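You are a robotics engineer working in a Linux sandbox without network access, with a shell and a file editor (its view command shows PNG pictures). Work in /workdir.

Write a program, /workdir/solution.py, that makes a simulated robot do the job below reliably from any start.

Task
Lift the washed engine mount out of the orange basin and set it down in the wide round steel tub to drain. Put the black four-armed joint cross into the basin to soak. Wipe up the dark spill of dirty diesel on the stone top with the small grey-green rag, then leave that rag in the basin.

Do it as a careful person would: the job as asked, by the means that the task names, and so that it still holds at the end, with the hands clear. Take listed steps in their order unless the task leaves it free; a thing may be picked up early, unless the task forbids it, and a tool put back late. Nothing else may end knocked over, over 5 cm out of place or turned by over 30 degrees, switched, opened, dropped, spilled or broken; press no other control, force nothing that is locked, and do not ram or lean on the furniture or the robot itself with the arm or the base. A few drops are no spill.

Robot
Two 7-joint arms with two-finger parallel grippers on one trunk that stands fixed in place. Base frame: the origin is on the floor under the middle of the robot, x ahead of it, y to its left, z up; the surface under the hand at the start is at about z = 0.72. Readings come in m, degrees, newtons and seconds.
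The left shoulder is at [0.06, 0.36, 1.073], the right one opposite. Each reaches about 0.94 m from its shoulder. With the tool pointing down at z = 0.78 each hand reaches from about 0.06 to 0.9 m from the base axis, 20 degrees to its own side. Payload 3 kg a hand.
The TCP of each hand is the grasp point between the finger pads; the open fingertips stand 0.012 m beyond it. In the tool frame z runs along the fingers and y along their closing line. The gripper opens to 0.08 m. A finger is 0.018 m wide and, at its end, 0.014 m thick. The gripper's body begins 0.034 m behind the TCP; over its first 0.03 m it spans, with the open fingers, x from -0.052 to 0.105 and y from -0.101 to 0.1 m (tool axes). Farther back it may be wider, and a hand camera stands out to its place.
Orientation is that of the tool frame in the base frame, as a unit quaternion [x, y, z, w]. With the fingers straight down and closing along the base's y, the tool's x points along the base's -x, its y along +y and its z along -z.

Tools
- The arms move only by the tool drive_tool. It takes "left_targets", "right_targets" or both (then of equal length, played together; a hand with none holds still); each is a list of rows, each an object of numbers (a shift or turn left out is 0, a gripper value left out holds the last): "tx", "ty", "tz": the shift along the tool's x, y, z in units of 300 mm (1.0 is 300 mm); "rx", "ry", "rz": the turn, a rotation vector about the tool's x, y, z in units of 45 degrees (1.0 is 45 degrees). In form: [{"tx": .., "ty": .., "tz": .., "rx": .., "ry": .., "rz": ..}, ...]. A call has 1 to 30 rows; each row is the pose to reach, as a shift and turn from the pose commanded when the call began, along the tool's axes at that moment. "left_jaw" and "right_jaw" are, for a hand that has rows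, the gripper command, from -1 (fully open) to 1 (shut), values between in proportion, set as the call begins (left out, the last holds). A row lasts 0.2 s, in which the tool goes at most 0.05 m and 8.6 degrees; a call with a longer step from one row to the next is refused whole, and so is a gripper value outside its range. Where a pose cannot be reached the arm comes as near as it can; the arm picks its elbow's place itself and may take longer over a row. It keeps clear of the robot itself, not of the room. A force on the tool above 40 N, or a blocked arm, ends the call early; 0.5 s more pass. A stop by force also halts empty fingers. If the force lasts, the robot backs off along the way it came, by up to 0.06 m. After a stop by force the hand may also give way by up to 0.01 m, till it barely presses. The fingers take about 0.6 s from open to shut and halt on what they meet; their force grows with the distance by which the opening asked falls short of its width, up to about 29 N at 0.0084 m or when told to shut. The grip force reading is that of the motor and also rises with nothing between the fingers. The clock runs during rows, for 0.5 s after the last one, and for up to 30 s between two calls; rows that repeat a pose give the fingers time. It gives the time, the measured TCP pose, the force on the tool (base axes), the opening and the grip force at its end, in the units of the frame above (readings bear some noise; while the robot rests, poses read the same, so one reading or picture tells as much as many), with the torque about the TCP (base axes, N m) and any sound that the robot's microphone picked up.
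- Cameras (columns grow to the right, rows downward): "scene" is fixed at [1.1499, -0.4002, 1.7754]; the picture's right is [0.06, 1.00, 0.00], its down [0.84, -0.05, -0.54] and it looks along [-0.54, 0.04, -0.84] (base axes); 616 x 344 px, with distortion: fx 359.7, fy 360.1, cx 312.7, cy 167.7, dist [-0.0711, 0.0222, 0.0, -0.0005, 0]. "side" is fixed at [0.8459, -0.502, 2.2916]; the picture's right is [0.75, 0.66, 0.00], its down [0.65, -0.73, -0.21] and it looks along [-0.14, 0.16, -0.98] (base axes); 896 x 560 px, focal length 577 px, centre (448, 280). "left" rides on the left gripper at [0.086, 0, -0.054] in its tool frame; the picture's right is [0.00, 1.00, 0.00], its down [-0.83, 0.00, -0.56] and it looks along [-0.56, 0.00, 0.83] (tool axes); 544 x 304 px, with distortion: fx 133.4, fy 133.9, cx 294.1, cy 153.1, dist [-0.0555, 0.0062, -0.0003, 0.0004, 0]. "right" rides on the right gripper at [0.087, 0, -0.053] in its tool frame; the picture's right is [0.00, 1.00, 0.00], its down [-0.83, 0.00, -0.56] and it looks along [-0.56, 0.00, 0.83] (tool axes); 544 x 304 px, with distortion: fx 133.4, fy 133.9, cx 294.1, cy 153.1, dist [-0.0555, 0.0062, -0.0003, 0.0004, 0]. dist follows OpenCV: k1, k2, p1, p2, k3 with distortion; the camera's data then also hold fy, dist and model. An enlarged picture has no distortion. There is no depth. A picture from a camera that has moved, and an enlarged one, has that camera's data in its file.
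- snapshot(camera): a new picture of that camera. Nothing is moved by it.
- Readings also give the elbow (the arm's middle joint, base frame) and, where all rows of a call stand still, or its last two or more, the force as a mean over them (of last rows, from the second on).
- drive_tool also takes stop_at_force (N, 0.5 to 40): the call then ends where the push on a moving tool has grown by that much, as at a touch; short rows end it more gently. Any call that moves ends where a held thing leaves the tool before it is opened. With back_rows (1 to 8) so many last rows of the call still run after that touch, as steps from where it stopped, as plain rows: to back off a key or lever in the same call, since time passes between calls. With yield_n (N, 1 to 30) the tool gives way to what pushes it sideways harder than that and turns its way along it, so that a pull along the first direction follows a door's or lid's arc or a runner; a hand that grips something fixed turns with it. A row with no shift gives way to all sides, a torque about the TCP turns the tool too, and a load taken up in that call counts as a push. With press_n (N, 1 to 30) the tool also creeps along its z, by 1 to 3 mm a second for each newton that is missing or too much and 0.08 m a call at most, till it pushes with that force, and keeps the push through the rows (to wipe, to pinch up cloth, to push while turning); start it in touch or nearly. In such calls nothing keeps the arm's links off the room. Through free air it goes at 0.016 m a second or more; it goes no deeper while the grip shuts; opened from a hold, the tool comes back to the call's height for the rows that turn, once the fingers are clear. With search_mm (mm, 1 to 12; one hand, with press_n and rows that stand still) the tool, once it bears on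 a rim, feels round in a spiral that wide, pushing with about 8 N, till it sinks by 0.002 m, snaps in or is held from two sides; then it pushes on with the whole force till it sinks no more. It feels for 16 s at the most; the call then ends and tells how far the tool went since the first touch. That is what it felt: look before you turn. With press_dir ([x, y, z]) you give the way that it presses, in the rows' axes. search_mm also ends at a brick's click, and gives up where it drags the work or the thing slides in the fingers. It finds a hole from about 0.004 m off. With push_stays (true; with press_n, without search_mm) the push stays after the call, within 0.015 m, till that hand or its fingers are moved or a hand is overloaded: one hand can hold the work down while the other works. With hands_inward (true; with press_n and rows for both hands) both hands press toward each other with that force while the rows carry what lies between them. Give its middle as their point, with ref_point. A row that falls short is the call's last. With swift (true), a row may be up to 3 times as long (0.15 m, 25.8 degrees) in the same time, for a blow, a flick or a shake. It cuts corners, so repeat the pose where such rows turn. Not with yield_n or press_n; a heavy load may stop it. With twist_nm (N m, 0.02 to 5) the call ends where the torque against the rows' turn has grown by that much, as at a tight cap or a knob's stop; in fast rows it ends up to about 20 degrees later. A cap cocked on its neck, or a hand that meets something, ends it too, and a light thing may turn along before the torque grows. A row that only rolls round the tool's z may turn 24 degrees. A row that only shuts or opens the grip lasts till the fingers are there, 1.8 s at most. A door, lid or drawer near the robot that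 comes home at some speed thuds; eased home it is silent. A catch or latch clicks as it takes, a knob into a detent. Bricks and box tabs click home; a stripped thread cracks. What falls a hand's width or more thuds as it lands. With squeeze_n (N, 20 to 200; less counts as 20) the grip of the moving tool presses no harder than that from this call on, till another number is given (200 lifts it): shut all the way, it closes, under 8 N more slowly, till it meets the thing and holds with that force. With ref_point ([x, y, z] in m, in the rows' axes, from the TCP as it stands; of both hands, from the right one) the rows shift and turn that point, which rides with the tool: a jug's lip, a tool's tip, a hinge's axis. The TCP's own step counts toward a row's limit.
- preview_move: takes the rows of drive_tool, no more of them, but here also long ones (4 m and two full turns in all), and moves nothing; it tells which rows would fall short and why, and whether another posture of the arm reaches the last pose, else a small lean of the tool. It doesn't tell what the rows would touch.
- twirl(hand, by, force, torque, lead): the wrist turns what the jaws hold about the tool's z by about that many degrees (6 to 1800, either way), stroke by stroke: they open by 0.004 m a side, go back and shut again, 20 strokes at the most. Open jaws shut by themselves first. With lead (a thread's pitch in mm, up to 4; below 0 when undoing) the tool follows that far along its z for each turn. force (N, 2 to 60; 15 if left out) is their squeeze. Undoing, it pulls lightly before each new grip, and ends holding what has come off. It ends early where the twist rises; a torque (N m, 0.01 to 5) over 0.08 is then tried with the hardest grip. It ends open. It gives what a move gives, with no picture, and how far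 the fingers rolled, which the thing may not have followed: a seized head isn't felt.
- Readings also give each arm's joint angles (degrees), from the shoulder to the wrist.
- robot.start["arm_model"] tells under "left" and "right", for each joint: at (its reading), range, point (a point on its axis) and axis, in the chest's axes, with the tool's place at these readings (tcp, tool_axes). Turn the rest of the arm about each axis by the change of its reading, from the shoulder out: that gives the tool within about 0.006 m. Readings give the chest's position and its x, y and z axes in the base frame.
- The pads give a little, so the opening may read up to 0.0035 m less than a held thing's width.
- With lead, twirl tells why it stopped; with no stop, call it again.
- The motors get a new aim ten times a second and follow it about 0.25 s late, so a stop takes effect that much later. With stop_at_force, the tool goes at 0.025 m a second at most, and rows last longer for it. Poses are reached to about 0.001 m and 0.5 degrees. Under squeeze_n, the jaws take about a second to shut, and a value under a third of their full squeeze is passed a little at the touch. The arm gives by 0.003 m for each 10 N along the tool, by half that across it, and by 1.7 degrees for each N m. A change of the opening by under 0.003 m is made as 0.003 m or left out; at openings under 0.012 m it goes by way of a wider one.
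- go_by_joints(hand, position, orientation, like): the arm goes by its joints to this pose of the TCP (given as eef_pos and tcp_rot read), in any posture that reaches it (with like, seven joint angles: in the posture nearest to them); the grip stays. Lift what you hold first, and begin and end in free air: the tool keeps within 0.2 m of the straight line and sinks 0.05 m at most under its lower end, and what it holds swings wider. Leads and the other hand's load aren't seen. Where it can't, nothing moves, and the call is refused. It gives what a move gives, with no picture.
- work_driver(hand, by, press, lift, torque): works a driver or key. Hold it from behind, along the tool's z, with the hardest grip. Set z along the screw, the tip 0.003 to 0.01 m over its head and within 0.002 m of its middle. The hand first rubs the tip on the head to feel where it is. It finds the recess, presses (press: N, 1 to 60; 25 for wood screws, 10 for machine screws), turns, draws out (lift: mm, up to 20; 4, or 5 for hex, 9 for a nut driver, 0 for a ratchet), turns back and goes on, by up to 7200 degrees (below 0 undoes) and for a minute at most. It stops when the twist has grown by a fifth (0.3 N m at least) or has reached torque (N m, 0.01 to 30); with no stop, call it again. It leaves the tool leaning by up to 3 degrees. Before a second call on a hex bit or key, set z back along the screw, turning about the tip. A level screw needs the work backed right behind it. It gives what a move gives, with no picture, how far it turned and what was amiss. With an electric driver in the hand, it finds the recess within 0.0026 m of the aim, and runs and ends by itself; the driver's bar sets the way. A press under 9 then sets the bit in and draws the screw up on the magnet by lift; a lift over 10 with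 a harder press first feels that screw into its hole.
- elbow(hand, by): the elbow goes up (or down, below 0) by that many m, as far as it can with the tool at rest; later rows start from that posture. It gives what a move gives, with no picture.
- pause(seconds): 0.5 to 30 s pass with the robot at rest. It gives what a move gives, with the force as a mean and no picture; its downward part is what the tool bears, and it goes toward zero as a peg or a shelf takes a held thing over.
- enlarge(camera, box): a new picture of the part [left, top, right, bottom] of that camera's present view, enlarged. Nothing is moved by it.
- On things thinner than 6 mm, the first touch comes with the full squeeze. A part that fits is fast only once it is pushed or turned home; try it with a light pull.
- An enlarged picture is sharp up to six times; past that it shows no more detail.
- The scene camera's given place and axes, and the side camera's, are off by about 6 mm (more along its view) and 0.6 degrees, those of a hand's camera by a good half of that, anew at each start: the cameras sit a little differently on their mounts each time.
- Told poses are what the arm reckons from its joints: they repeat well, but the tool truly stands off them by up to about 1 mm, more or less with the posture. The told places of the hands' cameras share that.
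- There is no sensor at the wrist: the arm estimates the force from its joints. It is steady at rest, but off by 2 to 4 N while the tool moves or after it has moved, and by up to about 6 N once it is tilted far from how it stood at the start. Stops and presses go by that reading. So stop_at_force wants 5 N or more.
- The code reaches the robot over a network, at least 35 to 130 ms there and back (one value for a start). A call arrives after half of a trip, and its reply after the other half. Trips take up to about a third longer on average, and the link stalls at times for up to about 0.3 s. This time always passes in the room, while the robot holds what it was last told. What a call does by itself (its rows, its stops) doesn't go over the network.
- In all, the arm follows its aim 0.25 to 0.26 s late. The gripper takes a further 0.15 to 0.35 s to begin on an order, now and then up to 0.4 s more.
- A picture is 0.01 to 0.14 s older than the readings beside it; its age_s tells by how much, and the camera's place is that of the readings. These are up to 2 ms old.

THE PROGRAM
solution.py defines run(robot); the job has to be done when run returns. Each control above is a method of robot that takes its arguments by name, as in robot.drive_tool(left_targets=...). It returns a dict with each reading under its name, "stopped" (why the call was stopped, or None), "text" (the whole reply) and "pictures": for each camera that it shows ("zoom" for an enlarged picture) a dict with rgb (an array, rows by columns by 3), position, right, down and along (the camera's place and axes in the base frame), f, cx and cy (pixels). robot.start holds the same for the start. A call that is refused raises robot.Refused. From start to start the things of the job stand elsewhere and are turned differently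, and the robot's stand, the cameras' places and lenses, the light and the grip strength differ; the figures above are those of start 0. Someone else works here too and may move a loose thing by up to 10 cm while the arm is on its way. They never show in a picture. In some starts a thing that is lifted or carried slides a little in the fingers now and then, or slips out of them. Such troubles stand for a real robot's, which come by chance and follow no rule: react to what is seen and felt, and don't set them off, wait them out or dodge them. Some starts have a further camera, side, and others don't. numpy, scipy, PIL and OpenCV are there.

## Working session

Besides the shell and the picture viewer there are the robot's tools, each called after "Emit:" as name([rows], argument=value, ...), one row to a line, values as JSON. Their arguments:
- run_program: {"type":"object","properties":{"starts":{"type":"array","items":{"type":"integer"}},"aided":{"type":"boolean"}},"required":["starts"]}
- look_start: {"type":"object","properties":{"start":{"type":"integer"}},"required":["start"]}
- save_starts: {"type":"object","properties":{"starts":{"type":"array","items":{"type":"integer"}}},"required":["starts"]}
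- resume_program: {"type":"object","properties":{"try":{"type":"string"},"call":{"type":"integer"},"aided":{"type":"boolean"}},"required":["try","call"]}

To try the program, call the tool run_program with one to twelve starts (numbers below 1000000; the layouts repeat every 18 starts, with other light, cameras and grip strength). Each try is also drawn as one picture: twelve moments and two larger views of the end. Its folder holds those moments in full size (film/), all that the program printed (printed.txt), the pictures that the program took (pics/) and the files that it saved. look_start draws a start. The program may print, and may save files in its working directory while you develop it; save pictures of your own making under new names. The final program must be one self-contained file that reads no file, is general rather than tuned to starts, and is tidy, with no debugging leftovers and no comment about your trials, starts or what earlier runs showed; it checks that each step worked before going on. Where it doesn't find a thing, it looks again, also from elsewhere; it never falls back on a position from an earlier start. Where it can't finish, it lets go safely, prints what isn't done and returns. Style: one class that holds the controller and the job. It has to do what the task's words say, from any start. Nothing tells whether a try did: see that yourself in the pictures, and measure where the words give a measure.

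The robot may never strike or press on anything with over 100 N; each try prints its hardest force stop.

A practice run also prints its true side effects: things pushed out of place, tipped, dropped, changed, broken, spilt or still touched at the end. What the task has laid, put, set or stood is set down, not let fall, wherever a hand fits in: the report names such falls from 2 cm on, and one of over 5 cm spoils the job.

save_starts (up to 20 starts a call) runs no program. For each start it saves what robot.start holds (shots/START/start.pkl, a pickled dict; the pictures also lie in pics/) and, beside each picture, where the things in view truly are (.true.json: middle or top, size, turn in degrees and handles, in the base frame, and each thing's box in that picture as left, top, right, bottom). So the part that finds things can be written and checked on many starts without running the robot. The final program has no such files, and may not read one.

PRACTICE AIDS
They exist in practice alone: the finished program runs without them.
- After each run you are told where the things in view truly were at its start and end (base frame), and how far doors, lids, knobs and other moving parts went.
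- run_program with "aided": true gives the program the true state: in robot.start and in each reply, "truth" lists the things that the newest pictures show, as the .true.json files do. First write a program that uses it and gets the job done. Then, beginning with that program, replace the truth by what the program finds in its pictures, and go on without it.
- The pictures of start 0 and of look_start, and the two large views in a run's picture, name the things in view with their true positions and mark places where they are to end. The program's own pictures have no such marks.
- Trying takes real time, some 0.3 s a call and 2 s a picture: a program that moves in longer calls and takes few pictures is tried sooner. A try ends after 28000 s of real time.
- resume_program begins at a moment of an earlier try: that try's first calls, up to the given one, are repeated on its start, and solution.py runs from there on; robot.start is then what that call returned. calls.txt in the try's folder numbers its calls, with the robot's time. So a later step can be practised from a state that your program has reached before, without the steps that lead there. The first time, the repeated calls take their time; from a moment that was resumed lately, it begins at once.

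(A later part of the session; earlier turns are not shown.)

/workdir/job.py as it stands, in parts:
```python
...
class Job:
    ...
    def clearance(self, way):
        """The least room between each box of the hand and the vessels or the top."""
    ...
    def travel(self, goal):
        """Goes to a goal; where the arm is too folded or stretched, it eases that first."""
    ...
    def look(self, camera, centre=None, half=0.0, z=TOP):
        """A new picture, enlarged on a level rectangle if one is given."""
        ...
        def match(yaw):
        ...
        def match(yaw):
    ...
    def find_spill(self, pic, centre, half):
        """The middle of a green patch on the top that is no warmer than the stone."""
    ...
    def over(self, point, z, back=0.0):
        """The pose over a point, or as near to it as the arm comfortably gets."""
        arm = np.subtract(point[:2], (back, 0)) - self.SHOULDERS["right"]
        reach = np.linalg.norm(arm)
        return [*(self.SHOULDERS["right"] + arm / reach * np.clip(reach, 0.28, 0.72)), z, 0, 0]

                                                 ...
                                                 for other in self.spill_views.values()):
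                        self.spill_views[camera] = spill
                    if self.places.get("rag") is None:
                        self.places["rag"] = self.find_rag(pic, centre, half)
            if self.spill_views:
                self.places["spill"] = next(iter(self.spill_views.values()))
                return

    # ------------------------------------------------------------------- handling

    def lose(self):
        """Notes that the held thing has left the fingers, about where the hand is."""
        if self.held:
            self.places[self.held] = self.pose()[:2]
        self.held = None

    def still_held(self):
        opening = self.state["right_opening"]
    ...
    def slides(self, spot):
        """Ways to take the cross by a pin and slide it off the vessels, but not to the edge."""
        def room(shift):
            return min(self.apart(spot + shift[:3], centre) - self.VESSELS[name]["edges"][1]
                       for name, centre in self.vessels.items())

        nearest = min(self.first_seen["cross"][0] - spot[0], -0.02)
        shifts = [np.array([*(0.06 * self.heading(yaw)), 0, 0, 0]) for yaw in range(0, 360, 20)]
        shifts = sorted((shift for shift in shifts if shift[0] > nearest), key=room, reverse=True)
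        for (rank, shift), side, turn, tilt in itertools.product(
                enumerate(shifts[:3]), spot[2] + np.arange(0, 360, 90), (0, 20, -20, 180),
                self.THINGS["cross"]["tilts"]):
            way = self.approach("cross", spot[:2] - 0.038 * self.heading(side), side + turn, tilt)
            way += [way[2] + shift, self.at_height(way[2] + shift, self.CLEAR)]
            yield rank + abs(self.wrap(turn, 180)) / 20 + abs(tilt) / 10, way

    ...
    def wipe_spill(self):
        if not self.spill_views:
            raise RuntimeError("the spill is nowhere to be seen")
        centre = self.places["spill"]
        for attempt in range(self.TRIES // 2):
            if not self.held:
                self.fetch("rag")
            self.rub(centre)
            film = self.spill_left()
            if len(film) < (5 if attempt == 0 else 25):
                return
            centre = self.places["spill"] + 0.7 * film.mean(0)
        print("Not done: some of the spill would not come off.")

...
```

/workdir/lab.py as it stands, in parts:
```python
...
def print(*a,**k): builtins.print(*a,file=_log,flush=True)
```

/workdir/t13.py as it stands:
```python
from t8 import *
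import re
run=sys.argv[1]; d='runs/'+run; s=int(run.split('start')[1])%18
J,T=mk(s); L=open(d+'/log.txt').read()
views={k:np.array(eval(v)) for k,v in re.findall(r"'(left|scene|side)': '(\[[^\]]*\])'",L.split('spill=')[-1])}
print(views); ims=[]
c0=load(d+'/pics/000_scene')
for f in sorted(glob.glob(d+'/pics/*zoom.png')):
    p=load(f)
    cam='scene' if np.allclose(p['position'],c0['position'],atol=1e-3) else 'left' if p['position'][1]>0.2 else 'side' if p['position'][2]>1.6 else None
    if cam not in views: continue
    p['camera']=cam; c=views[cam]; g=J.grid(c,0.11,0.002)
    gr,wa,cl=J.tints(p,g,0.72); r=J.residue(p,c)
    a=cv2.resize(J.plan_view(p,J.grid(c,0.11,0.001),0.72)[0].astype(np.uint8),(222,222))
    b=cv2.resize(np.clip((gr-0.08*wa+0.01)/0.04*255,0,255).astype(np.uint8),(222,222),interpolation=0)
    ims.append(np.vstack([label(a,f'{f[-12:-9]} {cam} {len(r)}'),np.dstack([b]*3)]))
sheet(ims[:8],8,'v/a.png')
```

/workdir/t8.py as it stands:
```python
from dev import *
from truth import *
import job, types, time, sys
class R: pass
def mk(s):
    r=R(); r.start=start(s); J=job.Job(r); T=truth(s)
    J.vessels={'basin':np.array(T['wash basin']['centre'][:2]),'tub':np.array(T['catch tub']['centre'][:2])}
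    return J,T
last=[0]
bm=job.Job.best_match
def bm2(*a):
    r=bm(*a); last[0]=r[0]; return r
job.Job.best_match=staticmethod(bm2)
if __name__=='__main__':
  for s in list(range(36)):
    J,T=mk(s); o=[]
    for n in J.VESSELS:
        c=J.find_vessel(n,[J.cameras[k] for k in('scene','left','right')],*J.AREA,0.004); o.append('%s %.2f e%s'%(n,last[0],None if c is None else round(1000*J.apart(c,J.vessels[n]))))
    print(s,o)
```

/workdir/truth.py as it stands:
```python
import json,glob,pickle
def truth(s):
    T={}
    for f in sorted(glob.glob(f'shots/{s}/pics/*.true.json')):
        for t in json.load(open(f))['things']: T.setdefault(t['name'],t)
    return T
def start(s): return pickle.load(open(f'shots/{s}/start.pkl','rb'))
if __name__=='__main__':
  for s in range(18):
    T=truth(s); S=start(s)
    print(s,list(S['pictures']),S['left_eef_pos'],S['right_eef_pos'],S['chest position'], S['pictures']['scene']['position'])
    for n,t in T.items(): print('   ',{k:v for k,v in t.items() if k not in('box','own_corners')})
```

Emit:
run_program(starts=[102,112,113,114,115,116,117,118,119,120,121,122])

```text
start 102: the program ran to its end; ended at 258 s after 131 calls; force stops 0; side effects: none; picture: runs/021_start102/film.png
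truly, at the start (base frame, m): engine mount middle [0.617, -0.598, 0.793], turned 120.0 degrees; catch tub middle [0.702, -0.128, 0.76], turned 90.0 degrees; universal joint cross middle [0.455, -0.287, 0.733], turned -118.0 degrees; wash basin middle [0.57, -0.601, 0.789], turned -90.0 degrees; small rag middle [0.422, 0.075, 0.729], its own corners [[0.389, 0.035, 0.72], [0.391, 0.035, 0.72], [0.39, 0.034, 0.723], [0.39, 0.038, 0.728]], 23% lying open; stud nut middle [0.61, -0.561, 0.832], turned 120.0 degrees; stud nut middle [0.646, -0.623, 0.832], turned 120.0 degrees; emery paper middle [0.507, -0.574, 0.734], its own corners [[0.5, -0.603, 0.724], [0.538, -0.57, 0.724], [0.512, -0.544, 0.724], [0.475, -0.577, 0.73]], 83% lying open
truly, at the end (base frame, m): engine mount middle [0.701, -0.11, 0.793], turned 180.0 degrees; catch tub middle [0.702, -0.128, 0.76], turned 90.0 degrees; universal joint cross middle [0.611, -0.616, 0.737], turned -45.0 degrees; wash basin middle [0.57, -0.601, 0.789], turned -90.0 degrees; small rag middle [0.571, -0.554, 0.741], its own corners [[0.589, -0.608, 0.747], [0.593, -0.606, 0.748], [0.592, -0.607, 0.749], [0.585, -0.608, 0.749]], 20% lying open; emery paper middle [0.507, -0.574, 0.734], its own corners [[0.5, -0.603, 0.724], [0.538, -0.57, 0.724], [0.512, -0.544, 0.724], [0.475, -0.577, 0.73]], 83% lying open

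start 112: the program ran to its end; ended at 254 s after 129 calls; force stops 0; side effects: none; picture: runs/021_start112/film.png
truly, at the start (base frame, m): engine mount middle [0.717, -0.687, 0.793], turned 120.0 degrees; catch tub middle [0.732, -0.209, 0.76], turned -177.0 degrees; universal joint cross middle [0.396, -0.384, 0.733], turned 104.0 degrees; wash basin middle [0.67, -0.69, 0.789], turned -90.0 degrees; small rag middle [0.522, 0.025, 0.729], its own corners [[0.489, -0.015, 0.72], [0.491, -0.015, 0.72], [0.49, -0.016, 0.723], [0.49, -0.012, 0.728]], 23% lying open; stud nut middle [0.71, -0.65, 0.832], turned 120.0 degrees
truly, at the end (base frame, m): engine mount middle [0.733, -0.192, 0.793], turned 180.0 degrees; catch tub middle [0.732, -0.209, 0.76], turned -177.0 degrees; universal joint cross middle [0.71, -0.705, 0.737], turned 135.0 degrees; wash basin middle [0.67, -0.69, 0.789], turned -90.0 degrees; small rag middle [0.673, -0.642, 0.741], its own corners [[0.701, -0.686, 0.747], [0.702, -0.684, 0.747], [0.701, -0.686, 0.749], [0.692, -0.691, 0.75]], 18% lying open

start 113: the program ran to its end; ended at 260 s after 131 calls; force stops 0; side effects: none; picture: runs/021_start113/film.png
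truly, at the start (base frame, m): engine mount middle [0.617, -0.46, 0.793], turned 120.0 degrees; catch tub middle [0.704, -0.02, 0.76], turned 90.0 degrees; universal joint cross middle [0.34, -0.273, 0.733], turned -90.0 degrees; wash basin middle [0.57, -0.463, 0.789], turned -90.0 degrees; small rag middle [0.422, 0.025, 0.729], its own corners [[0.389, -0.015, 0.72], [0.391, -0.015, 0.72], [0.39, -0.016, 0.723], [0.39, -0.012, 0.728]], 23% lying open; stud nut middle [0.61, -0.423, 0.832], turned 120.0 degrees; stud nut middle [0.646, -0.485, 0.832], turned 120.0 degrees; emery paper middle [0.508, -0.436, 0.734], its own corners [[0.501, -0.465, 0.724], [0.538, -0.432, 0.724], [0.512, -0.406, 0.724], [0.475, -0.439, 0.73]], 83% lying open; wash rag middle [0.529, -0.554, 0.733], its own corners [[0.5, -0.582, 0.75], [0.561, -0.584, 0.741], [0.559, -0.524, 0.724], [0.497, -0.523, 0.729]], 96% lying open
truly, at the end (base frame, m): engine mount middle [0.705, -0.01, 0.793], turned 180.0 degrees; catch tub middle [0.704, -0.02, 0.76], turned 90.0 degrees; universal joint cross middle [0.604, -0.472, 0.737], turned -39.0 degrees; wash basin middle [0.57, -0.463, 0.789], turned -90.0 degrees; small rag middle [0.561, -0.415, 0.74], its own corners [[0.586, -0.46, 0.749], [0.586, -0.46, 0.749], [0.584, -0.465, 0.747], [0.58, -0.467, 0.749]], 18% lying open; pebble middle [0.484, 0.671, 0.952], turned 42.0 degrees; emery paper middle [0.508, -0.436, 0.734], its own corners [[0.501, -0.465, 0.724], [0.538, -0.432, 0.724], [0.512, -0.406, 0.724], [0.475, -0.439, 0.73]], 83% lying open; mount bracket middle [0.55, 0.303, 0.745], turned -90.0 degrees; wash rag middle [0.529, -0.554, 0.733], its own corners [[0.5, -0.582, 0.75], [0.561, -0.584, 0.741], [0.559, -0.524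, 0.724], [0.497, -0.523, 0.729]], 96% lying open

start 114: the program ran to its end; ended at 255 s after 131 calls; force stops 0; side effects: none; picture: runs/021_start114/film.png
truly, at the start (base frame, m): engine mount middle [0.756, -0.617, 0.793], turned 120.0 degrees; catch tub middle [0.674, -0.148, 0.76], turned 90.0 degrees; universal joint cross middle [0.39, -0.54, 0.733], turned 111.0 degrees; wash basin middle [0.709, -0.62, 0.789], turned -90.0 degrees; small rag middle [0.422, -0.075, 0.729], its own corners [[0.389, -0.115, 0.72], [0.391, -0.115, 0.72], [0.39, -0.116, 0.723], [0.39, -0.112, 0.728]], 23% lying open; emery paper middle [0.646, -0.593, 0.734], its own corners [[0.639, -0.622, 0.724], [0.677, -0.589, 0.724], [0.652, -0.563, 0.724], [0.614, -0.596, 0.73]], 84% lying open
truly, at the end (base frame, m): engine mount middle [0.675, -0.127, 0.793], turned -180.0 degrees; catch tub middle [0.674, -0.148, 0.76], turned 90.0 degrees; universal joint cross middle [0.749, -0.634, 0.737], turned 135.0 degrees; wash basin middle [0.709, -0.62, 0.789], turned -90.0 degrees; small rag middle [0.709, -0.572, 0.74], its own corners [[0.73, -0.622, 0.748], [0.733, -0.62, 0.749], [0.733, -0.621, 0.75], [0.724, -0.624, 0.749]], 19% lying open; pebble middle [0.484, 0.571, 0.952], turned 42.0 degrees; big rag middle [0.48, 0.683, 0.956], its own corners [[0.397, 0.683, 0.945], [0.396, 0.683, 0.945], [0.395, 0.684, 0.946], [0.397, 0.684, 0.949]], 21% lying open; open spanner middle [0.558, 0.666, 0.948], turned 178.0 degrees

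start 115: the program ran to its end; ended at 267 s after 139 calls; force stops 0; side effects: none; picture: runs/021_start115/film.png
truly, at the start (base frame, m): engine mount middle [0.717, -0.467, 0.793], turned 120.0 degrees; catch tub middle [0.8, -0.08, 0.76], turned -90.0 degrees; universal joint cross middle [0.301, -0.194, 0.733], turned -30.0 degrees; wash basin middle [0.67, -0.47, 0.789], turned -90.0 degrees; small rag middle [0.422, 0.075, 0.729], its own corners [[0.389, 0.035, 0.72], [0.391, 0.035, 0.72], [0.39, 0.034, 0.723], [0.39, 0.038, 0.728]], 23% lying open; stud nut middle [0.71, -0.43, 0.832], turned 120.0 degrees; stud nut middle [0.746, -0.492, 0.832], turned 120.0 degrees
truly, at the end (base frame, m): engine mount middle [0.801, -0.061, 0.793], turned -180.0 degrees; catch tub middle [0.8, -0.08, 0.76], turned -90.0 degrees; universal joint cross middle [0.71, -0.481, 0.737], turned -45.0 degrees; wash basin middle [0.67, -0.47, 0.789], turned -90.0 degrees; small rag middle [0.67, -0.424, 0.741], its own corners [[0.697, -0.465, 0.748], [0.698, -0.464, 0.749], [0.697, -0.467, 0.75], [0.688, -0.473, 0.749]], 18% lying open

start 116: the program ran to its end; ended at 259 s after 131 calls; force stops 0; side effects: none; picture: runs/021_start116/film.png
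truly, at the start (base frame, m): engine mount middle [0.753, -0.467, 0.793], turned 120.0 degrees; catch tub middle [0.731, -0.036, 0.76], turned 170.0 degrees; universal joint cross middle [0.354, -0.286, 0.733], turned 138.0 degrees; wash basin middle [0.706, -0.47, 0.789], turned -90.0 degrees; small rag middle [0.472, 0.075, 0.729], its own corners [[0.439, 0.035, 0.72], [0.441, 0.035, 0.72], [0.44, 0.034, 0.723], [0.44, 0.038, 0.728]], 23% lying open; stud nut middle [0.746, -0.43, 0.832], turned 120.0 degrees; emery paper middle [0.644, -0.442, 0.734], its own corners [[0.637, -0.471, 0.724], [0.675, -0.439, 0.724], [0.65, -0.413, 0.724], [0.612, -0.445, 0.73]], 84% lying open
truly, at the end (base frame, m): engine mount middle [0.73, -0.013, 0.793], turned -180.0 degrees; catch tub middle [0.731, -0.036, 0.76], turned 169.0 degrees; universal joint cross middle [0.746, -0.481, 0.737], turned 135.0 degrees; wash basin middle [0.706, -0.47, 0.789], turned -90.0 degrees; small rag middle [0.712, -0.422, 0.737], its own corners [[0.69, -0.473, 0.724], [0.692, -0.472, 0.725], [0.69, -0.472, 0.726], [0.686, -0.469, 0.732]], 20% lying open

start 117: the program ran to its end; ended at 269 s after 139 calls; force stops 0; side effects: none; picture: runs/021_start117/film.png
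truly, at the start (base frame, m): engine mount middle [0.797, -0.617, 0.793], turned 120.0 degrees; catch tub middle [0.799, -0.189, 0.76], turned 98.0 degrees; universal joint cross middle [0.426, -0.53, 0.733], turned -139.0 degrees; wash basin middle [0.75, -0.62, 0.789], turned -90.0 degrees; small rag middle [0.522, -0.075, 0.729], its own corners [[0.489, -0.115, 0.72], [0.491, -0.115, 0.72], [0.49, -0.116, 0.723], [0.49, -0.112, 0.728]], 23% lying open
truly, at the end (base frame, m): engine mount middle [0.8, -0.175, 0.793], turned -180.0 degrees; catch tub middle [0.799, -0.189, 0.76], turned 98.0 degrees; universal joint cross middle [0.789, -0.636, 0.737], turned -135.0 degrees; wash basin middle [0.75, -0.62, 0.789], turned -90.0 degrees; small rag middle [0.751, -0.577, 0.74], its own corners [[0.772, -0.627, 0.751], [0.774, -0.625, 0.752], [0.773, -0.627, 0.752], [0.761, -0.631, 0.748]], 18% lying open; pebble middle [0.584, 0.571, 0.952], turned 42.0 degrees

start 118: the program ran to its end; ended at 250 s after 129 calls; force stops 0; side effects: none; picture: runs/021_start118/film.png
truly, at the start (base frame, m): engine mount middle [0.617, -0.656, 0.793], turned 120.0 degrees; catch tub middle [0.656, -0.25, 0.76], turned -85.0 degrees; universal joint cross middle [0.34, -0.469, 0.733], turned -90.0 degrees; wash basin middle [0.57, -0.659, 0.789], turned -90.0 degrees; small rag middle [0.422, 0.025, 0.729], its own corners [[0.389, -0.015, 0.72], [0.391, -0.015, 0.72], [0.39, -0.016, 0.723], [0.39, -0.012, 0.728]], 23% lying open; stud nut middle [0.61, -0.619, 0.832], turned 120.0 degrees; stud nut middle [0.646, -0.681, 0.832], turned 120.0 degrees; emery paper middle [0.507, -0.632, 0.734], its own corners [[0.501, -0.661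, 0.724], [0.538, -0.628, 0.724], [0.512, -0.602, 0.724], [0.475, -0.636, 0.73]], 85% lying open; mount bracket middle [0.55, 0.107, 0.745], turned -90.0 degrees
truly, at the end (base frame, m): engine mount middle [0.658, -0.233, 0.793], turned -180.0 degrees; catch tub middle [0.656, -0.25, 0.76], turned -85.0 degrees; universal joint cross middle [0.61, -0.673, 0.737], turned -45.0 degrees; wash basin middle [0.57, -0.659, 0.789], turned -90.0 degrees; small rag middle [0.57, -0.613, 0.741], its own corners [[0.599, -0.656, 0.748], [0.599, -0.655, 0.749], [0.597, -0.657, 0.749], [0.587, -0.663, 0.749]], 18% lying open; pebble middle [0.484, 0.671, 0.952], turned 42.0 degrees

start 119: the program ran to its end; ended at 256 s after 131 calls; force stops 0; side effects: none; picture: runs/021_start119/film.png
truly, at the start (base frame, m): engine mount middle [0.617, -0.549, 0.793], turned 120.0 degrees; catch tub middle [0.7, -0.162, 0.76], turned -90.0 degrees; universal joint cross middle [0.364, -0.239, 0.733], turned -77.0 degrees; wash basin middle [0.57, -0.552, 0.789], turned -90.0 degrees; small rag middle [0.422, 0.025, 0.729], its own corners [[0.389, -0.015, 0.72], [0.391, -0.015, 0.72], [0.39, -0.016, 0.723], [0.39, -0.012, 0.728]], 23% lying open; stud nut middle [0.61, -0.512, 0.832], turned 120.0 degrees; stud nut middle [0.646, -0.574, 0.832], turned 120.0 degrees; emery paper middle [0.508, -0.525, 0.734], its own corners [[0.501, -0.554, 0.724], [0.538, -0.521, 0.724], [0.512, -0.495, 0.724], [0.475, -0.528, 0.73]], 83% lying open; wash rag middle [0.529, -0.643, 0.733], its own corners [[0.5, -0.671, 0.75], [0.562, -0.672, 0.741], [0.559, -0.613, 0.724], [0.497, -0.611, 0.729]], 97% lying open; mount bracket middle [0.55, 0.215, 0.745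], turned -90.0 degrees
truly, at the end (base frame, m): engine mount middle [0.696, -0.145, 0.793], turned 180.0 degrees; catch tub middle [0.7, -0.162, 0.76], turned -90.0 degrees; universal joint cross middle [0.611, -0.565, 0.737], turned -45.0 degrees; wash basin middle [0.57, -0.552, 0.789], turned -90.0 degrees; small rag middle [0.573, -0.505, 0.741], its own corners [[0.596, -0.555, 0.751], [0.598, -0.553, 0.752], [0.596, -0.557, 0.752], [0.588, -0.559, 0.75]], 18% lying open; pebble middle [0.484, 0.671, 0.952], turned 42.0 degrees; emery paper middle [0.508, -0.525, 0.734], its own corners [[0.501, -0.554, 0.724], [0.538, -0.521, 0.724], [0.512, -0.495, 0.724], [0.475, -0.528, 0.73]], 83% lying open

start 120: the program ran to its end; ended at 264 s after 131 calls; force stops 0; side effects: none; picture: runs/021_start120/film.png
truly, at the start (base frame, m): engine mount middle [0.617, -0.598, 0.793], turned 120.0 degrees; catch tub middle [0.702, -0.128, 0.76], turned 90.0 degrees; universal joint cross middle [0.455, -0.287, 0.733], turned -118.0 degrees; wash basin middle [0.57, -0.601, 0.789], turned -90.0 degrees; small rag middle [0.422, 0.075, 0.729], its own corners [[0.389, 0.035, 0.72], [0.391, 0.035, 0.72], [0.39, 0.034, 0.723], [0.39, 0.038, 0.728]], 23% lying open; stud nut middle [0.61, -0.561, 0.832], turned 120.0 degrees; emery paper middle [0.507, -0.574, 0.734], its own corners [[0.5, -0.603, 0.724], [0.538, -0.57, 0.724], [0.512, -0.544, 0.724], [0.475, -0.577, 0.73]], 83% lying open; stud nut middle [0.646, -0.623, 0.832], turned 120.0 degrees; wash rag middle [0.529, -0.692, 0.733], its own corners [[0.5, -0.72, 0.75], [0.561, -0.722, 0.741], [0.559, -0.662, 0.724], [0.497, -0.661, 0.729]], 96% lying open
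truly, at the end (base frame, m): engine mount middle [0.705, -0.108, 0.793], turned 180.0 degrees; catch tub middle [0.702, -0.128, 0.76], turned 90.0 degrees; universal joint cross middle [0.61, -0.613, 0.737], turned -45.0 degrees; wash basin middle [0.57, -0.601, 0.789], turned -90.0 degrees; small rag middle [0.571, -0.552, 0.741], its own corners [[0.595, -0.596, 0.748], [0.598, -0.595, 0.748], [0.595, -0.597, 0.749], [0.588, -0.602, 0.749]], 18% lying open; emery paper middle [0.507, -0.574, 0.734], its own corners [[0.5, -0.603, 0.724], [0.538, -0.57, 0.724], [0.512, -0.544, 0.724], [0.475, -0.577, 0.73]], 83% lying open

start 121: the program ran to its end; ended at 260 s after 129 calls; force stops 0; side effects: none; picture: runs/021_start121/film.png
truly, at the start (base frame, m): engine mount middle [0.667, -0.607, 0.793], turned 120.0 degrees; catch tub middle [0.75, -0.22, 0.76], turned -90.0 degrees; universal joint cross middle [0.485, -0.267, 0.733], turned -23.0 degrees; wash basin middle [0.62, -0.61, 0.789], turned -90.0 degrees; small rag middle [0.472, 0.025, 0.729], its own corners [[0.439, -0.015, 0.72], [0.441, -0.015, 0.72], [0.44, -0.016, 0.723], [0.44, -0.012, 0.728]], 23% lying open; mount bracket middle [0.6, 0.157, 0.745], turned -90.0 degrees; stud nut middle [0.66, -0.57, 0.832], turned 120.0 degrees
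truly, at the end (base frame, m): engine mount middle [0.752, -0.197, 0.793], turned 180.0 degrees; catch tub middle [0.75, -0.22, 0.76], turned -90.0 degrees; universal joint cross middle [0.662, -0.621, 0.737], turned -51.0 degrees; wash basin middle [0.62, -0.61, 0.789], turned -90.0 degrees; small rag middle [0.62, -0.556, 0.739], its own corners [[0.647, -0.602, 0.749], [0.647, -0.6, 0.749], [0.647, -0.605, 0.749], [0.638, -0.609, 0.747]], 19% lying open; pebble middle [0.534, 0.671, 0.952], turned 42.0 degrees

start 122: the program ran to its end; ended at 326 s after 173 calls; force stops 1, the hardest at 40 N; side effects: none; picture: runs/021_start122/film.png
truly, at the start (base frame, m): engine mount middle [0.617, -0.519, 0.793], turned 120.0 degrees; catch tub middle [0.7, -0.132, 0.76], turned -90.0 degrees; universal joint cross middle [0.34, -0.332, 0.733], turned -90.0 degrees; wash basin middle [0.57, -0.522, 0.789], turned -90.0 degrees; small rag middle [0.422, -0.025, 0.729], its own corners [[0.389, -0.065, 0.72], [0.391, -0.065, 0.72], [0.39, -0.066, 0.723], [0.39, -0.062, 0.728]], 23% lying open; mount bracket middle [0.55, 0.245, 0.745], turned -90.0 degrees; stud nut middle [0.61, -0.482, 0.832], turned 120.0 degrees
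truly, at the end (base frame, m): engine mount middle [0.7, -0.115, 0.793], turned 180.0 degrees; catch tub middle [0.7, -0.132, 0.76], turned -90.0 degrees; universal joint cross middle [0.609, -0.529, 0.737], turned -45.0 degrees; wash basin middle [0.57, -0.522, 0.789], turned -90.0 degrees; small rag middle [0.567, -0.471, 0.741], its own corners [[0.59, -0.521, 0.747], [0.589, -0.521, 0.747], [0.587, -0.523, 0.747], [0.581, -0.525, 0.746]], 18% lying open; pebble middle [0.484, 0.621, 0.952], turned 42.0 degrees; emery paper middle [0.508, -0.495, 0.734], its own corners [[0.502, -0.524, 0.724], [0.539, -0.491, 0.724], [0.513, -0.465, 0.724], [0.476, -0.499, 0.73]], 85% lying open
```

```bash
cd /workdir; python sm.py 021
```

```text
021_start102 locate m1 x1 r2 rub1 [69]nocross | vmin 0.27 | 
021_start112 locate m1 x1 r2 rub1 | vmin 0.26 | 
021_start113 locate m1 x1 r2 rub1 [70]nocross | vmin 0.32 | 
021_start114 locate m1 x1 r2 rub1 [70]nocross | vmin 0.28 | 
021_start115 locate m1 x2 r2 rub1 | vmin 0.31 | 
021_start116 locate m1 x1 r2 rub1 [69]nocross | vmin 0.34 | 
021_start117 locate m1 x2 r2 rub1 [85]nocross* | vmin 0.22 | 
021_start118 locate m1 x1 r2 rub1 | vmin 0.28 | 
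021_start119 locate m1 x1 r2 rub1 [70]nocross | vmin 0.28 | 
021_start120 locate m1 x1 r2 rub1 [69]nocross | vmin 0.27 | 
021_start121 locate m1 x1 r2 rub1 | vmin 0.23 | 
021_start122 locate m2 x3 r2 rub1 [40]40N [41]lost [91]nocross [133]LEFT [134]lost | vmin 0.29 | 
```

```bash
cd /workdir && cp job.py job_v021.py; sed -n '38,44p;100,150p' runs/021_start122/log.txt | grep -v "reachable\|best_match\|choose" | sed 's/the commanded pose is now the//' | cut -c1-215; grep -h "unobstructed" runs/021*/log.txt | awk '{print $3,$NF}' | sort | uniq -c
```

```text
    drive [0.604,-0.524,0.835,-60.,0.] step=0.002 stop_at_force=6 -> None | t=27.9 p=[0.604,-0.524,0.835,-60.002,-0.057] F=[-0.5, 0.4, 3.4] o=0.08 g=0.0
    set_jaws 0  -> None | t=29.7 p=[0.603,-0.525,0.835,-60.002,-0.057] F=[-4.6, -0.4, 1.9] o=0.0499 g=36.8
    drive [0.604,-0.524,1.025,-60.,0.] step=0.020 -> stopped in row 4 (right hand): the force on the tool passed its limit at 40 N (the reading | t=30.9 p=[0.605,-0.523,0.869,-60.101,-0.057] F=[-0.9, -0.4, -0.1] o=0
    still_held   -> False
    set_jaws 0.080  -> None | t=32.8 p=[0.604,-0.524,0.864,-60.101,-0.057] F=[-0.7, -0.9, 1.5] o=0.08 g=0.0
    > locate mount 
      drive [0.604,-0.524,0.96,-60.101,-0.057] [0.605,-0.523,1.035,0,0]  -> None | t=35.8 p=[0.605,-0.523,1.035,0.344,0.229] F=[-1.6, 0.9, 1.2] o=0.08 g=0.2
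    drive [0.339,-0.331,0.98,-45.,0.]  -> None | t=90.9 p=[0.339,-0.331,0.98,-44.922,0.044] F=[-1.0, 0.4, 1.4] o=0.08 g=0.0
    find_cross <pic right> [0.339,-0.331,0.] 0.030  -> [0.341,-0.331,0.]
    drive [0.341,-0.331,0.98,-45.,0.]  -> None | t=92.2 p=[0.342,-0.331,0.981,-45.028,0.044] F=[-1.2, 1.4, 2.2] o=0.08 g=0.0
    drive [0.341,-0.331,0.8,-45.,0.] step=0.030 -> None | t=95.3 p=[0.341,-0.332,0.8,-44.922,-0.044] F=[-1.0, 0.1, 2.1] o=0.08 g=0.0
    find_cross <pic right> [0.341,-0.331,0.] 0.030 lenient=True -> [0.34,-0.33,0.]
    drive [0.341,-0.331,0.742,-45.,0.] step=0.003 stop_at_force=8 -> None | t=100.2 p=[0.342,-0.33,0.742,-44.922,0.106] F=[-1.2, 1.0, 2.1] o=0.08 g=0.0
    drive [0.341,-0.331,0.737,-45.,0.] step=0.002 stop_at_force=6 -> None | t=101.6 p=[0.341,-0.332,0.737,-44.922,-0.044] F=[-0.5, 1.0, 4.2] o=0.08 g=0.0
    set_jaws 0  -> None | t=103.8 p=[0.341,-0.332,0.737,-44.922,-0.044] F=[-0.5, 0.9, 4.1] o=0.0 g=29.2
    set_jaws 0.080  -> None | t=106.0 p=[0.341,-0.332,0.737,-44.922,-0.044] F=[-0.5, 0.9, 4.1] o=0.08 g=0.2
    > locate cross 
      drive [0.341,-0.332,0.96,-44.922,-0.044] [0.340,-0.330,0.980,0,0]  -> None | t=109.2 p=[0.341,-0.33,0.98,-0.229,-0.115] F=[-1.3, 0.2, 0.3] o=0.08 g=0.0
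      find_cross <pic right> [0.34,-0.33,0.] 0.120  -> [0.439,-0.318,0.]
    < locate  -> [0.439,-0.318,0.]
    drive [0.391,-0.244,0.98,-57.,20.]  -> None | t=112.6 p=[0.391,-0.243,0.979,-57.067,20.414] F=[-1.6, 0.1, -1.1] o=0.08 g=0.0
    find_cross <pic right> [0.439,-0.318,0.] 0.030  -> [0.439,-0.317,0.]
    drive [0.391,-0.243,0.98,-57.,20.]  -> None | t=113.9 p=[0.391,-0.244,0.981,-56.899,19.848] F=[-2.0, -1.6, -1.3] o=0.08 g=0.2
    drive [0.426,-0.298,0.8,-57.,20.] step=0.030 -> None | t=115.9 p=[0.427,-0.299,0.799,-56.981,19.893] F=[-2.0, -0.3, 2.0] o=0.08 g=0.0
    find_cross <pic right> [0.439,-0.317,0.] 0.030 lenient=True -> [0.438,-0.314,0.]
    drive [0.439,-0.317,0.744,-57.,20.] step=0.003 stop_at_force=8 -> None | t=120.8 p=[0.438,-0.317,0.745,-56.908,19.748] F=[-2.3, -1.8, 1.7] o=0.08 g=0.1
    drive [0.439,-0.317,0.739,-57.,20.] step=0.002 stop_at_force=6 -> None | t=122.2 p=[0.439,-0.317,0.739,-57.014,20.252] F=[-2.7, -0.2, 1.3] o=0.08 g=0.1
    set_jaws 0  -> None | t=124.0 p=[0.438,-0.317,0.739,-57.023,20.153] F=[-2.0, -0.4, 1.0] o=0.0632 g=37.2
    drive [0.403,-0.262,0.92,-57.,20.] step=0.020 -> stopped in row 6 (right hand): the held thing left the tool;  | t=126.0 p=[0.42,-0.289,0.831,-57.049,20.36] F=[-0.2, -0.9, 1.5] o=0.0 g=25.5
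    still_held   -> False
    set_jaws 0.080  -> None | t=128.0 p=[0.42,-0.288,0.831,-57.049,20.36] F=[-0.2, -0.9, 1.4] o=0.08 g=0.0
    > locate cross 
      drive [0.394,-0.248,0.96,-57.049,20.36] [0.420,-0.289,0.980,0,0]  -> None | t=131.2 p=[0.421,-0.289,0.981,0.,0.] F=[-0.7, 1.9, 1.4] o=0.08 g=0.1
      find_cross <pic right> [0.42,-0.289] 0.120  -> [0.433,-0.3,75.]
    < locate  -> [0.433,-0.3,75.]
    drive [0.389,-0.224,0.98,-60.,20.]  -> None | t=134.5 p=[0.389,-0.224,0.979,-60.274,20.044] F=[-0.3, -3.2, 1.2] o=0.08 g=0.1
    find_cross <pic right> [0.433,-0.3,75.] 0.030  -> [0.434,-0.3,75.]
    drive [0.39,-0.224,0.98,-60.,20.]  -> None | t=135.8 p=[0.391,-0.224,0.981,-60.03,20.006] F=[-2.0, -0.2, 0.1] o=0.08 g=0.0
    drive [0.423,-0.28,0.8,-60.,20.] step=0.030 -> None | t=137.8 p=[0.423,-0.28,0.799,-59.6,20.084] F=[-0.1, -0.4, 2.2] o=0.08 g=0.1
     12 left> True
      4 scene> False
      6 scene> True
     10 side> True
```

View /workdir/v/s.png

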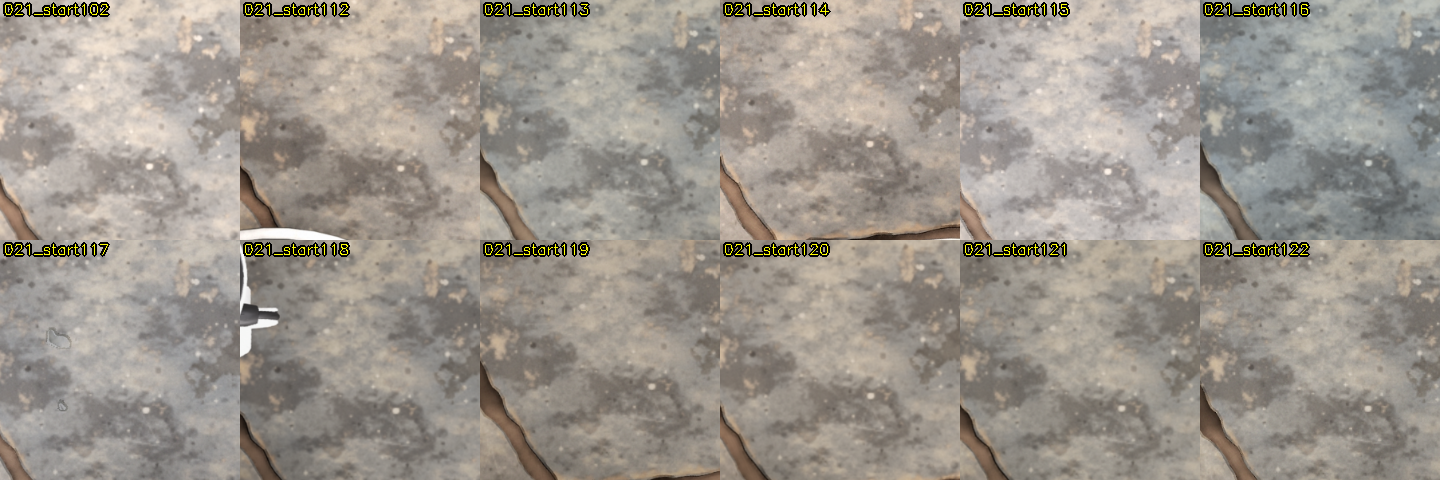

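```bash
cd /workdir && cat > t14.py <<'EOF'
import glob,re,sys
for d in sorted(glob.glob('runs/0[12][0-9]_start*')):
    try: L=open(d+'/log.txt').read().splitlines()
    except: continue
    thing=None;o=[]
    for i,l in enumerate(L):
        m=re.search(r'> fetch (\w+)',l)
        if m: thing=m.group(1)
        if re.match(r'\s*set_jaws 0 ',l) and thing==sys.argv[1] and i+1<len(L):
            p=eval(re.search(r'p=(\[[^\]]*\])',l).group(1)); op=float(re.search(r' o=([\d.]+)',l).group(1)); g=re.search(r' g=([\d.]+)',l).group(1)
            sp=[x for x in L[:i] if 'find_'+thing in x and '0.030  ->' in x]
            yaw=eval(sp[-1].split('->')[1])[2] if sp else 0
            n=L[i+1]; ev='' if '-> None' in n else 'STOP z=%s'%re.search(r'p=\[[^,]*,[^,]*,([\d.]+)',n).group(1)
            o.append('t%d/%d o%.4f g%s %s'%((p[3]-yaw+0.5)%90,p[4],op,g,ev))
    if any(k in ' '.join(o) for k in ('STOP','o0.06','o0.057','o0.058','o0.059','o0.00')) or len(o)>1 or len(sys.argv)>2: print(d[5:],' | '.join(o))
EOF
python t14.py cross; python t13.py 021_start117; awk '/> rub/{p=1} p{print} /< rub/{exit}' runs/021_start117/log.txt | grep -v "reachable\|best_match" | sed 's/the force on the tool changed by as much as was asked; the//' | cut -c1-200 | head -24
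```

```text
{'left': array([ 0.491, -0.2  ]), 'scene': array([ 0.515, -0.205])}
  > rub [0.491,-0.2] 
    choose  -> [[0.491,-0.2,1.02,30.,0.],[0.491,-0.2,0.736,30.,0.],[0.459,-0.172,0.736,30.,0.],..]
    drive [0.491,-0.2,1.02,30.,0.] step=0.040 -> None | t=133.4 p=[0.492,-0.199,1.019,29.656,0.059] F=[1.2, -1.1, 0.3] o=0.0045 g=33.6
    still_held   -> True
    drive [0.491,-0.2,0.781,30.,0.] step=0.005 stop_at_force=10 -> None | t=144.2 p=[0.491,-0.2,0.781,30.129,-0.119] F=[0.9, -0.5, 0.0] o=0.0045 g=33.4
    still_held   -> True
    drive [0.491,-0.2,0.728,30.,0.] step=0.002 stop_at_force=6 -> stopped in row 26 (right hand):  | t=150.1 p=[0.492,-0.2,0.734,30.128,0.03] F=[0.3, -0.8, 0.2] o=0.0045 g=34.3
    set_jaws 0.044  -> None | t=151.9 p=[0.492,-0.199,0.733,30.128,0.03] F=[-0.1, -0.7, -0.9] o=0.0445 g=0.0
    drive [0.491,-0.2,0.83,30.,0.] step=0.020 -> None | t=153.7 p=[0.491,-0.2,0.83,29.546,0.058] F=[1.0, 0.1, 0.0] o=0.0445 g=0.0
    find_rag <pic right> [0.491,-0.2] 0.050  -> [0.495,-0.202,26.019]
    set_jaws 0.012  -> None | t=155.6 p=[0.491,-0.2,0.83,29.546,0.058] F=[1.0, 0.1, -0.1] o=0.0123 g=0.1
    drive [0.495,-0.202,0.771,30.,0.] step=0.020 -> None | t=156.8 p=[0.496,-0.202,0.771,30.128,-0.051] F=[1.6, -0.7, 1.3] o=0.0123 g=0.1
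    drive [0.495,-0.202,0.731,30.,0.] step=0.002 stop_at_force=6 -> stopped in row 20 (right hand):  | t=161.4 p=[0.495,-0.201,0.736,30.129,-0.119] F=[1.0, -1.6, 1.5] o=0.0123 g=0.1
    drive [0.459,-0.172,0.736,30.,0.] [0.499,-0.241,0.736,30.,0.] [0.479,-0.207,0.736,30.,0.] step=0.008 press_n=5 -> None | t=166.2 p=[0.48,-0.208,0.735,29.908,0.281] F=[1.6, -2.9, 6.0] o=0.0118 g=0.
    drive [0.484,-0.158,0.735,30.,0.] [0.524,-0.227,0.735,30.,0.] [0.504,-0.193,0.735,30.,0.] step=0.008 press_n=5 -> None | t=171.2 p=[0.503,-0.193,0.735,29.907,-0.17] F=[0.7, -3.1, 4.9] o=0.0118 g=0
    drive [0.471,-0.165,0.735,30.,0.] [0.511,-0.234,0.735,30.,0.] [0.491,-0.2,0.735,30.,0.] step=0.008 press_n=5 -> None | t=176.0 p=[0.492,-0.199,0.735,30.129,0.14] F=[2.0, -1.5, 5.2] o=0.0118 g=0.6
    drive [0.459,-0.172,0.735,30.,0.] [0.499,-0.241,0.735,30.,0.] [0.479,-0.207,0.735,30.,0.] step=0.008 press_n=5 -> None | t=180.8 p=[0.479,-0.207,0.735,30.128,0.] F=[1.8, -3.8, 5.7] o=0.0118 g=0.2
    drive [0.484,-0.158,0.735,30.,0.] [0.524,-0.227,0.735,30.,0.] [0.504,-0.193,0.735,30.,0.] step=0.008 press_n=5 -> None | t=186.0 p=[0.503,-0.192,0.735,30.018,0.081] F=[3.3, -3.4, 5.3] o=0.0118 g=0
    drive [0.471,-0.165,0.735,30.,0.] [0.511,-0.234,0.735,30.,0.] [0.491,-0.2,0.735,30.,0.] step=0.008 press_n=5 -> None | t=190.8 p=[0.492,-0.2,0.735,29.796,-0.111] F=[2.7, -2.0, 5.4] o=0.0118 g=0.3
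    drive [0.459,-0.172,0.735,30.,0.] [0.499,-0.241,0.735,30.,0.] [0.479,-0.207,0.735,30.,0.] step=0.008 press_n=5 -> None | t=195.6 p=[0.478,-0.207,0.735,29.907,-0.251] F=[0.5, -2.6, 4.2] o=0.0115 g=
    drive [0.484,-0.158,0.735,30.,0.] [0.524,-0.227,0.735,30.,0.] [0.504,-0.193,0.735,30.,0.] step=0.008 press_n=5 -> None | t=200.6 p=[0.504,-0.193,0.735,30.018,0.332] F=[2.4, -2.3, 4.9] o=0.0118 g=0
    drive [0.471,-0.165,0.735,30.,0.] [0.511,-0.234,0.735,30.,0.] [0.491,-0.2,0.735,30.,0.] step=0.008 press_n=5 -> None | t=205.4 p=[0.492,-0.199,0.735,29.908,0.118] F=[1.9, -3.2, 6.2] o=0.0118 g=0.6
    drive [0.459,-0.172,0.735,30.,0.] [0.499,-0.241,0.735,30.,0.] [0.479,-0.207,0.735,30.,0.] step=0.008 press_n=5 -> None | t=210.2 p=[0.479,-0.207,0.736,30.159,-0.422] F=[1.9, -1.1, 4.6] o=0.0115 g=
    drive [0.479,-0.207,0.8,30.159,-0.422] step=0.015 -> None | t=211.8 p=[0.478,-0.206,0.798,30.38,-0.392] F=[1.2, -1.0, 0.0] o=0.0115 g=0.0Traceback (most recent call last):
  File "/workdir/t14.py", line 13, in <module>
    n=L[i+1]; ev='' if '-> None' in n else 'STOP z=%s'%re.search(r'p=\[[^,]*,[^,]*,([\d.]+)',n).group(1)
                                                       ^^^^^^^^^^^^^^^^^^^^^^^^^^^^^^^^^^^^^^^^^^^^^^
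AttributeError: 'NoneType' object has no attribute 'group'
```

View /workdir/v/a.png

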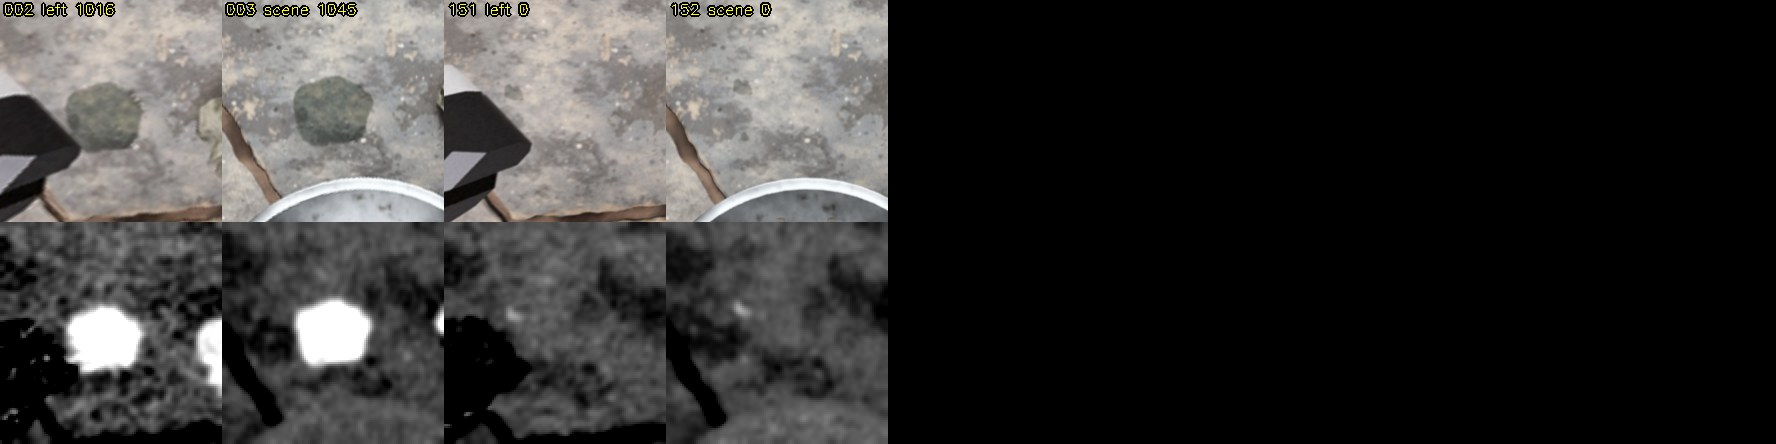

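```bash
cd /workdir && python - <<'EOF'
s=open('job.py').read()
def rep(a,b,n=1):
    global s
    assert s.count(a)==n,(a,s.count(a)); s=s.replace(a,b)
rep('''    # ------------------------------------------------------------------- handling
''','''    def measure_spill(self):
        """Looks at the spill from near by, and aslant, as from above it mirrors the lamps."""
        guess = self.places["spill"]
        for back in (0.16, 0.08):
            self.travel(self.over(guess, 1.0, back))
            spill = self.find_spill(self.look("right", guess, 0.12), guess, 0.06)
            if spill is not None:
                self.places["spill"] = spill
                return

    # ------------------------------------------------------------------- handling
''')
rep('''        centre = self.places["spill"]
        for attempt''','''        self.measure_spill()
        centre = self.places["spill"]
        for attempt''')
open('job.py','w').write(s)
EOF
sed -i "s/if re.match(r'\\\\s\*set_jaws 0 ',l) and thing==sys.argv\[1\] and i+1<len(L):/if re.match(r'\\\\s*set_jaws 0 ',l) and thing==sys.argv[1] and i+1<len(L) and 'p=[' in L[i+1]:/" t14.py; python t14.py cross; python t14.py cross all | grep -o "t[0-9]*/-*[0-9]* o0.0[0-9][0-9]" | sort | uniq -c | tr '\n' ';'
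```

```text
015_start7 t45/0 o0.0552 g31.7  | t45/0 o0.0552 g30.7  | t45/0 o0.0552 g31.0  | t45/0 o0.0552 g30.6  | t45/0 o0.0552 g30.9 
016_start8 t45/0 o0.0593 g35.1 
017_start10 t20/20 o0.0223 g32.6  | t33/10 o0.0553 g32.7 
017_start13 t70/19 o0.0224 g25.7  | t45/9 o0.0497 g25.9 
020_start100 t45/0 o0.0493 g36.7 STOP z=0.812 | t45/0 o0.0493 g36.6 
020_start106 t45/0 o0.0591 g36.8 
021_start122 t45/0 o0.0000 g29.2  | t33/20 o0.0632 g37.2 STOP z=0.831 | t45/19 o0.0503 g36.4 
      1 t0/9 o0.022;      1 t20/20 o0.022;      1 t33/10 o0.055;      1 t33/20 o0.063;      1 t45/0 o0.000;     33 t45/0 o0.049;      8 t45/0 o0.055;      2 t45/0 o0.059;      1 t45/19 o0.050;      2 t45/9 o0.049;      1 t70/19 o0.022;
```

```bash
cd /workdir && python t14.py rag all | grep -o "t[0-9]*/-*[0-9]* o0.0[0-9][0-9]" | awk '{print $2}' | sort | uniq -c | tr '\n' ';'; echo; python t14.py mount | cut -c1-150; echo; for t in mount cross rag; do echo $t; for f in runs/02[01]_*/log.txt; do awk -v t=$t '$0~"> deliver "t{p=1} p&&/step=0.002/{l=$0} p&&/set_jaws/{print l; exit}' $f; done | sed 's/.*-> \(None\|stopped\).*p=\[[^,]*,[^,]*,\([0-9.]*\),.*F=\[[^,]*,[^,]*, \([-0-9.]*\)\].*/\1:\2/' | sort | uniq -c | tr -s ' ' | tr '\n' ';'; echo; done; grep -h "< deliver" -B2 runs/02[01]_*/log.txt | grep best_match | awk -F'[][,]' '{printf "%s ",$2}'
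```

```text
      3 o0.003;     69 o0.004;     18 o0.005;      2 o0.006;      1 o0.007;
016_start11 t0/0 o0.0499 g43.9 STOP z=0.934 | t0/0 o0.0499 g44.5 
016_start7 t0/0 o0.0501 g31.2 STOP z=0.927 | t0/0 o0.0501 g31.2 
017_start10 t0/0 o0.0500 g33.0  | t60/19 o0.0224 g32.7 
017_start13 t0/0 o0.0500 g25.7  | t40/19 o0.0224 g26.1 
017_start14 t0/0 o0.0500 g20.8  | t80/19 o0.0224 g21.3 
020_start105 t0/0 o0.0500 g36.8 STOP z=0.922 | t0/0 o0.0500 g37.0 
021_start122 t0/0 o0.0499 g36.8 STOP z=0.869 | t0/0 o0.0503 g36.4 

mount
 11 stopped:0.835; 12 stopped:0.836; 1 stopped:0.838;
cross
 1 stopped:0.74; 12 stopped:0.741; 8 stopped:0.742; 1 stopped:0.745; 1 stopped:0.749;
rag
 5 None:0.755; 14 None:0.756; 4 None:0.757;
0.763 0.648 0.787 0.652 0.826 0.735 0.652 0.788 0.679 0.736 0.696 0.698 0.677 0.755 0.694 0.799 0.683 0.826 0.655 0.819 0.674 0.767 0.703 0.820 0.690 0.811 0.664 0.805 0.646 0.803 0.673 0.660 0.682 0.851 0.709 0.835 0.630 0.789 0.685 0.812 0.644 0.798 0.681 0.824 0.679 0.777 0.704 
```

```bash
cd /workdir && cp job.py job_keep.py && sed -i 's/(0, 20, -20, 180),/(0, 15, -15, 30, -30, 180),/; s/spot\[:2\] - 0.038 \* self.heading(side)/spot[:2] - 0.042 * self.heading(side)/' job.py && python t12.py; awk '/HEM done/{p=1} p&&/stopped/{print; exit}' runs/017_start14/log.txt | sed 's/.*|//'; python - <<'EOF'
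import os,sys; os.chdir('/workdir'); sys.path.insert(0,'.')
from t8 import *
J,T=mk(14)
print(J.clearance([np.array([0.396,-0.344,0.761,-49.87,20.2])]*2).round(3))
EOF
grep END runs/017_start14/log.txt
```

```text
2 n 37 draws 111 tight 0 xmin 0.458 (0.451) bad [(0.289, 0.199, 0.54, -0.36, 1, 0), (0.273, 0.207, 0.54, -0.37, 5, 0)]
5 n 35 draws 111111111 tight 1 xmin 0.282 (0.340) bad [(0.219, 0.478, 0.37, -0.37, 46, 0), (0.255, 0.504, 0.34, -0.36, 62, 0)]
10 n 42 draws 1111111111 tight 0 xmin 0.346 (0.340) bad [(0.205, 0.411, 0.39, -0.56, 13, 0), (0.211, 0.416, 0.38, -0.56, 38, 0), (0.226, 0.372, 0.4, -0.52, 65, 0)]
13 n 44 draws 211111 tight 0 xmin 0.486 (0.485) bad [(0.288, 0.202, 0.58, -0.33, 26, 0)]
14 n 44 draws 121111111111111111 tight 0 xmin 0.302 (0.340) bad [(0.233, 0.418, 0.37, -0.39, 63, 0), (0.239, 0.467, 0.35, -0.44, 31, 0), (0.285, 0.502, 0.3, -0.43, 76, 0)]
 t=102.6 p=[0.396,-0.344,0.761,-49.871,20.244] F=[-1.5, 0.7, 1.5] o=0.0798 g=0.4
[0.034 0.063 0.034 0.008 0.024]
END vessels={'basin': '[0.572,-0.53]', 'tub': '[0.698,-0.138]'} spill={'left': '[0.391,-0.183]', 'scene': '[0.393,-0.184]'} cpu=8
```

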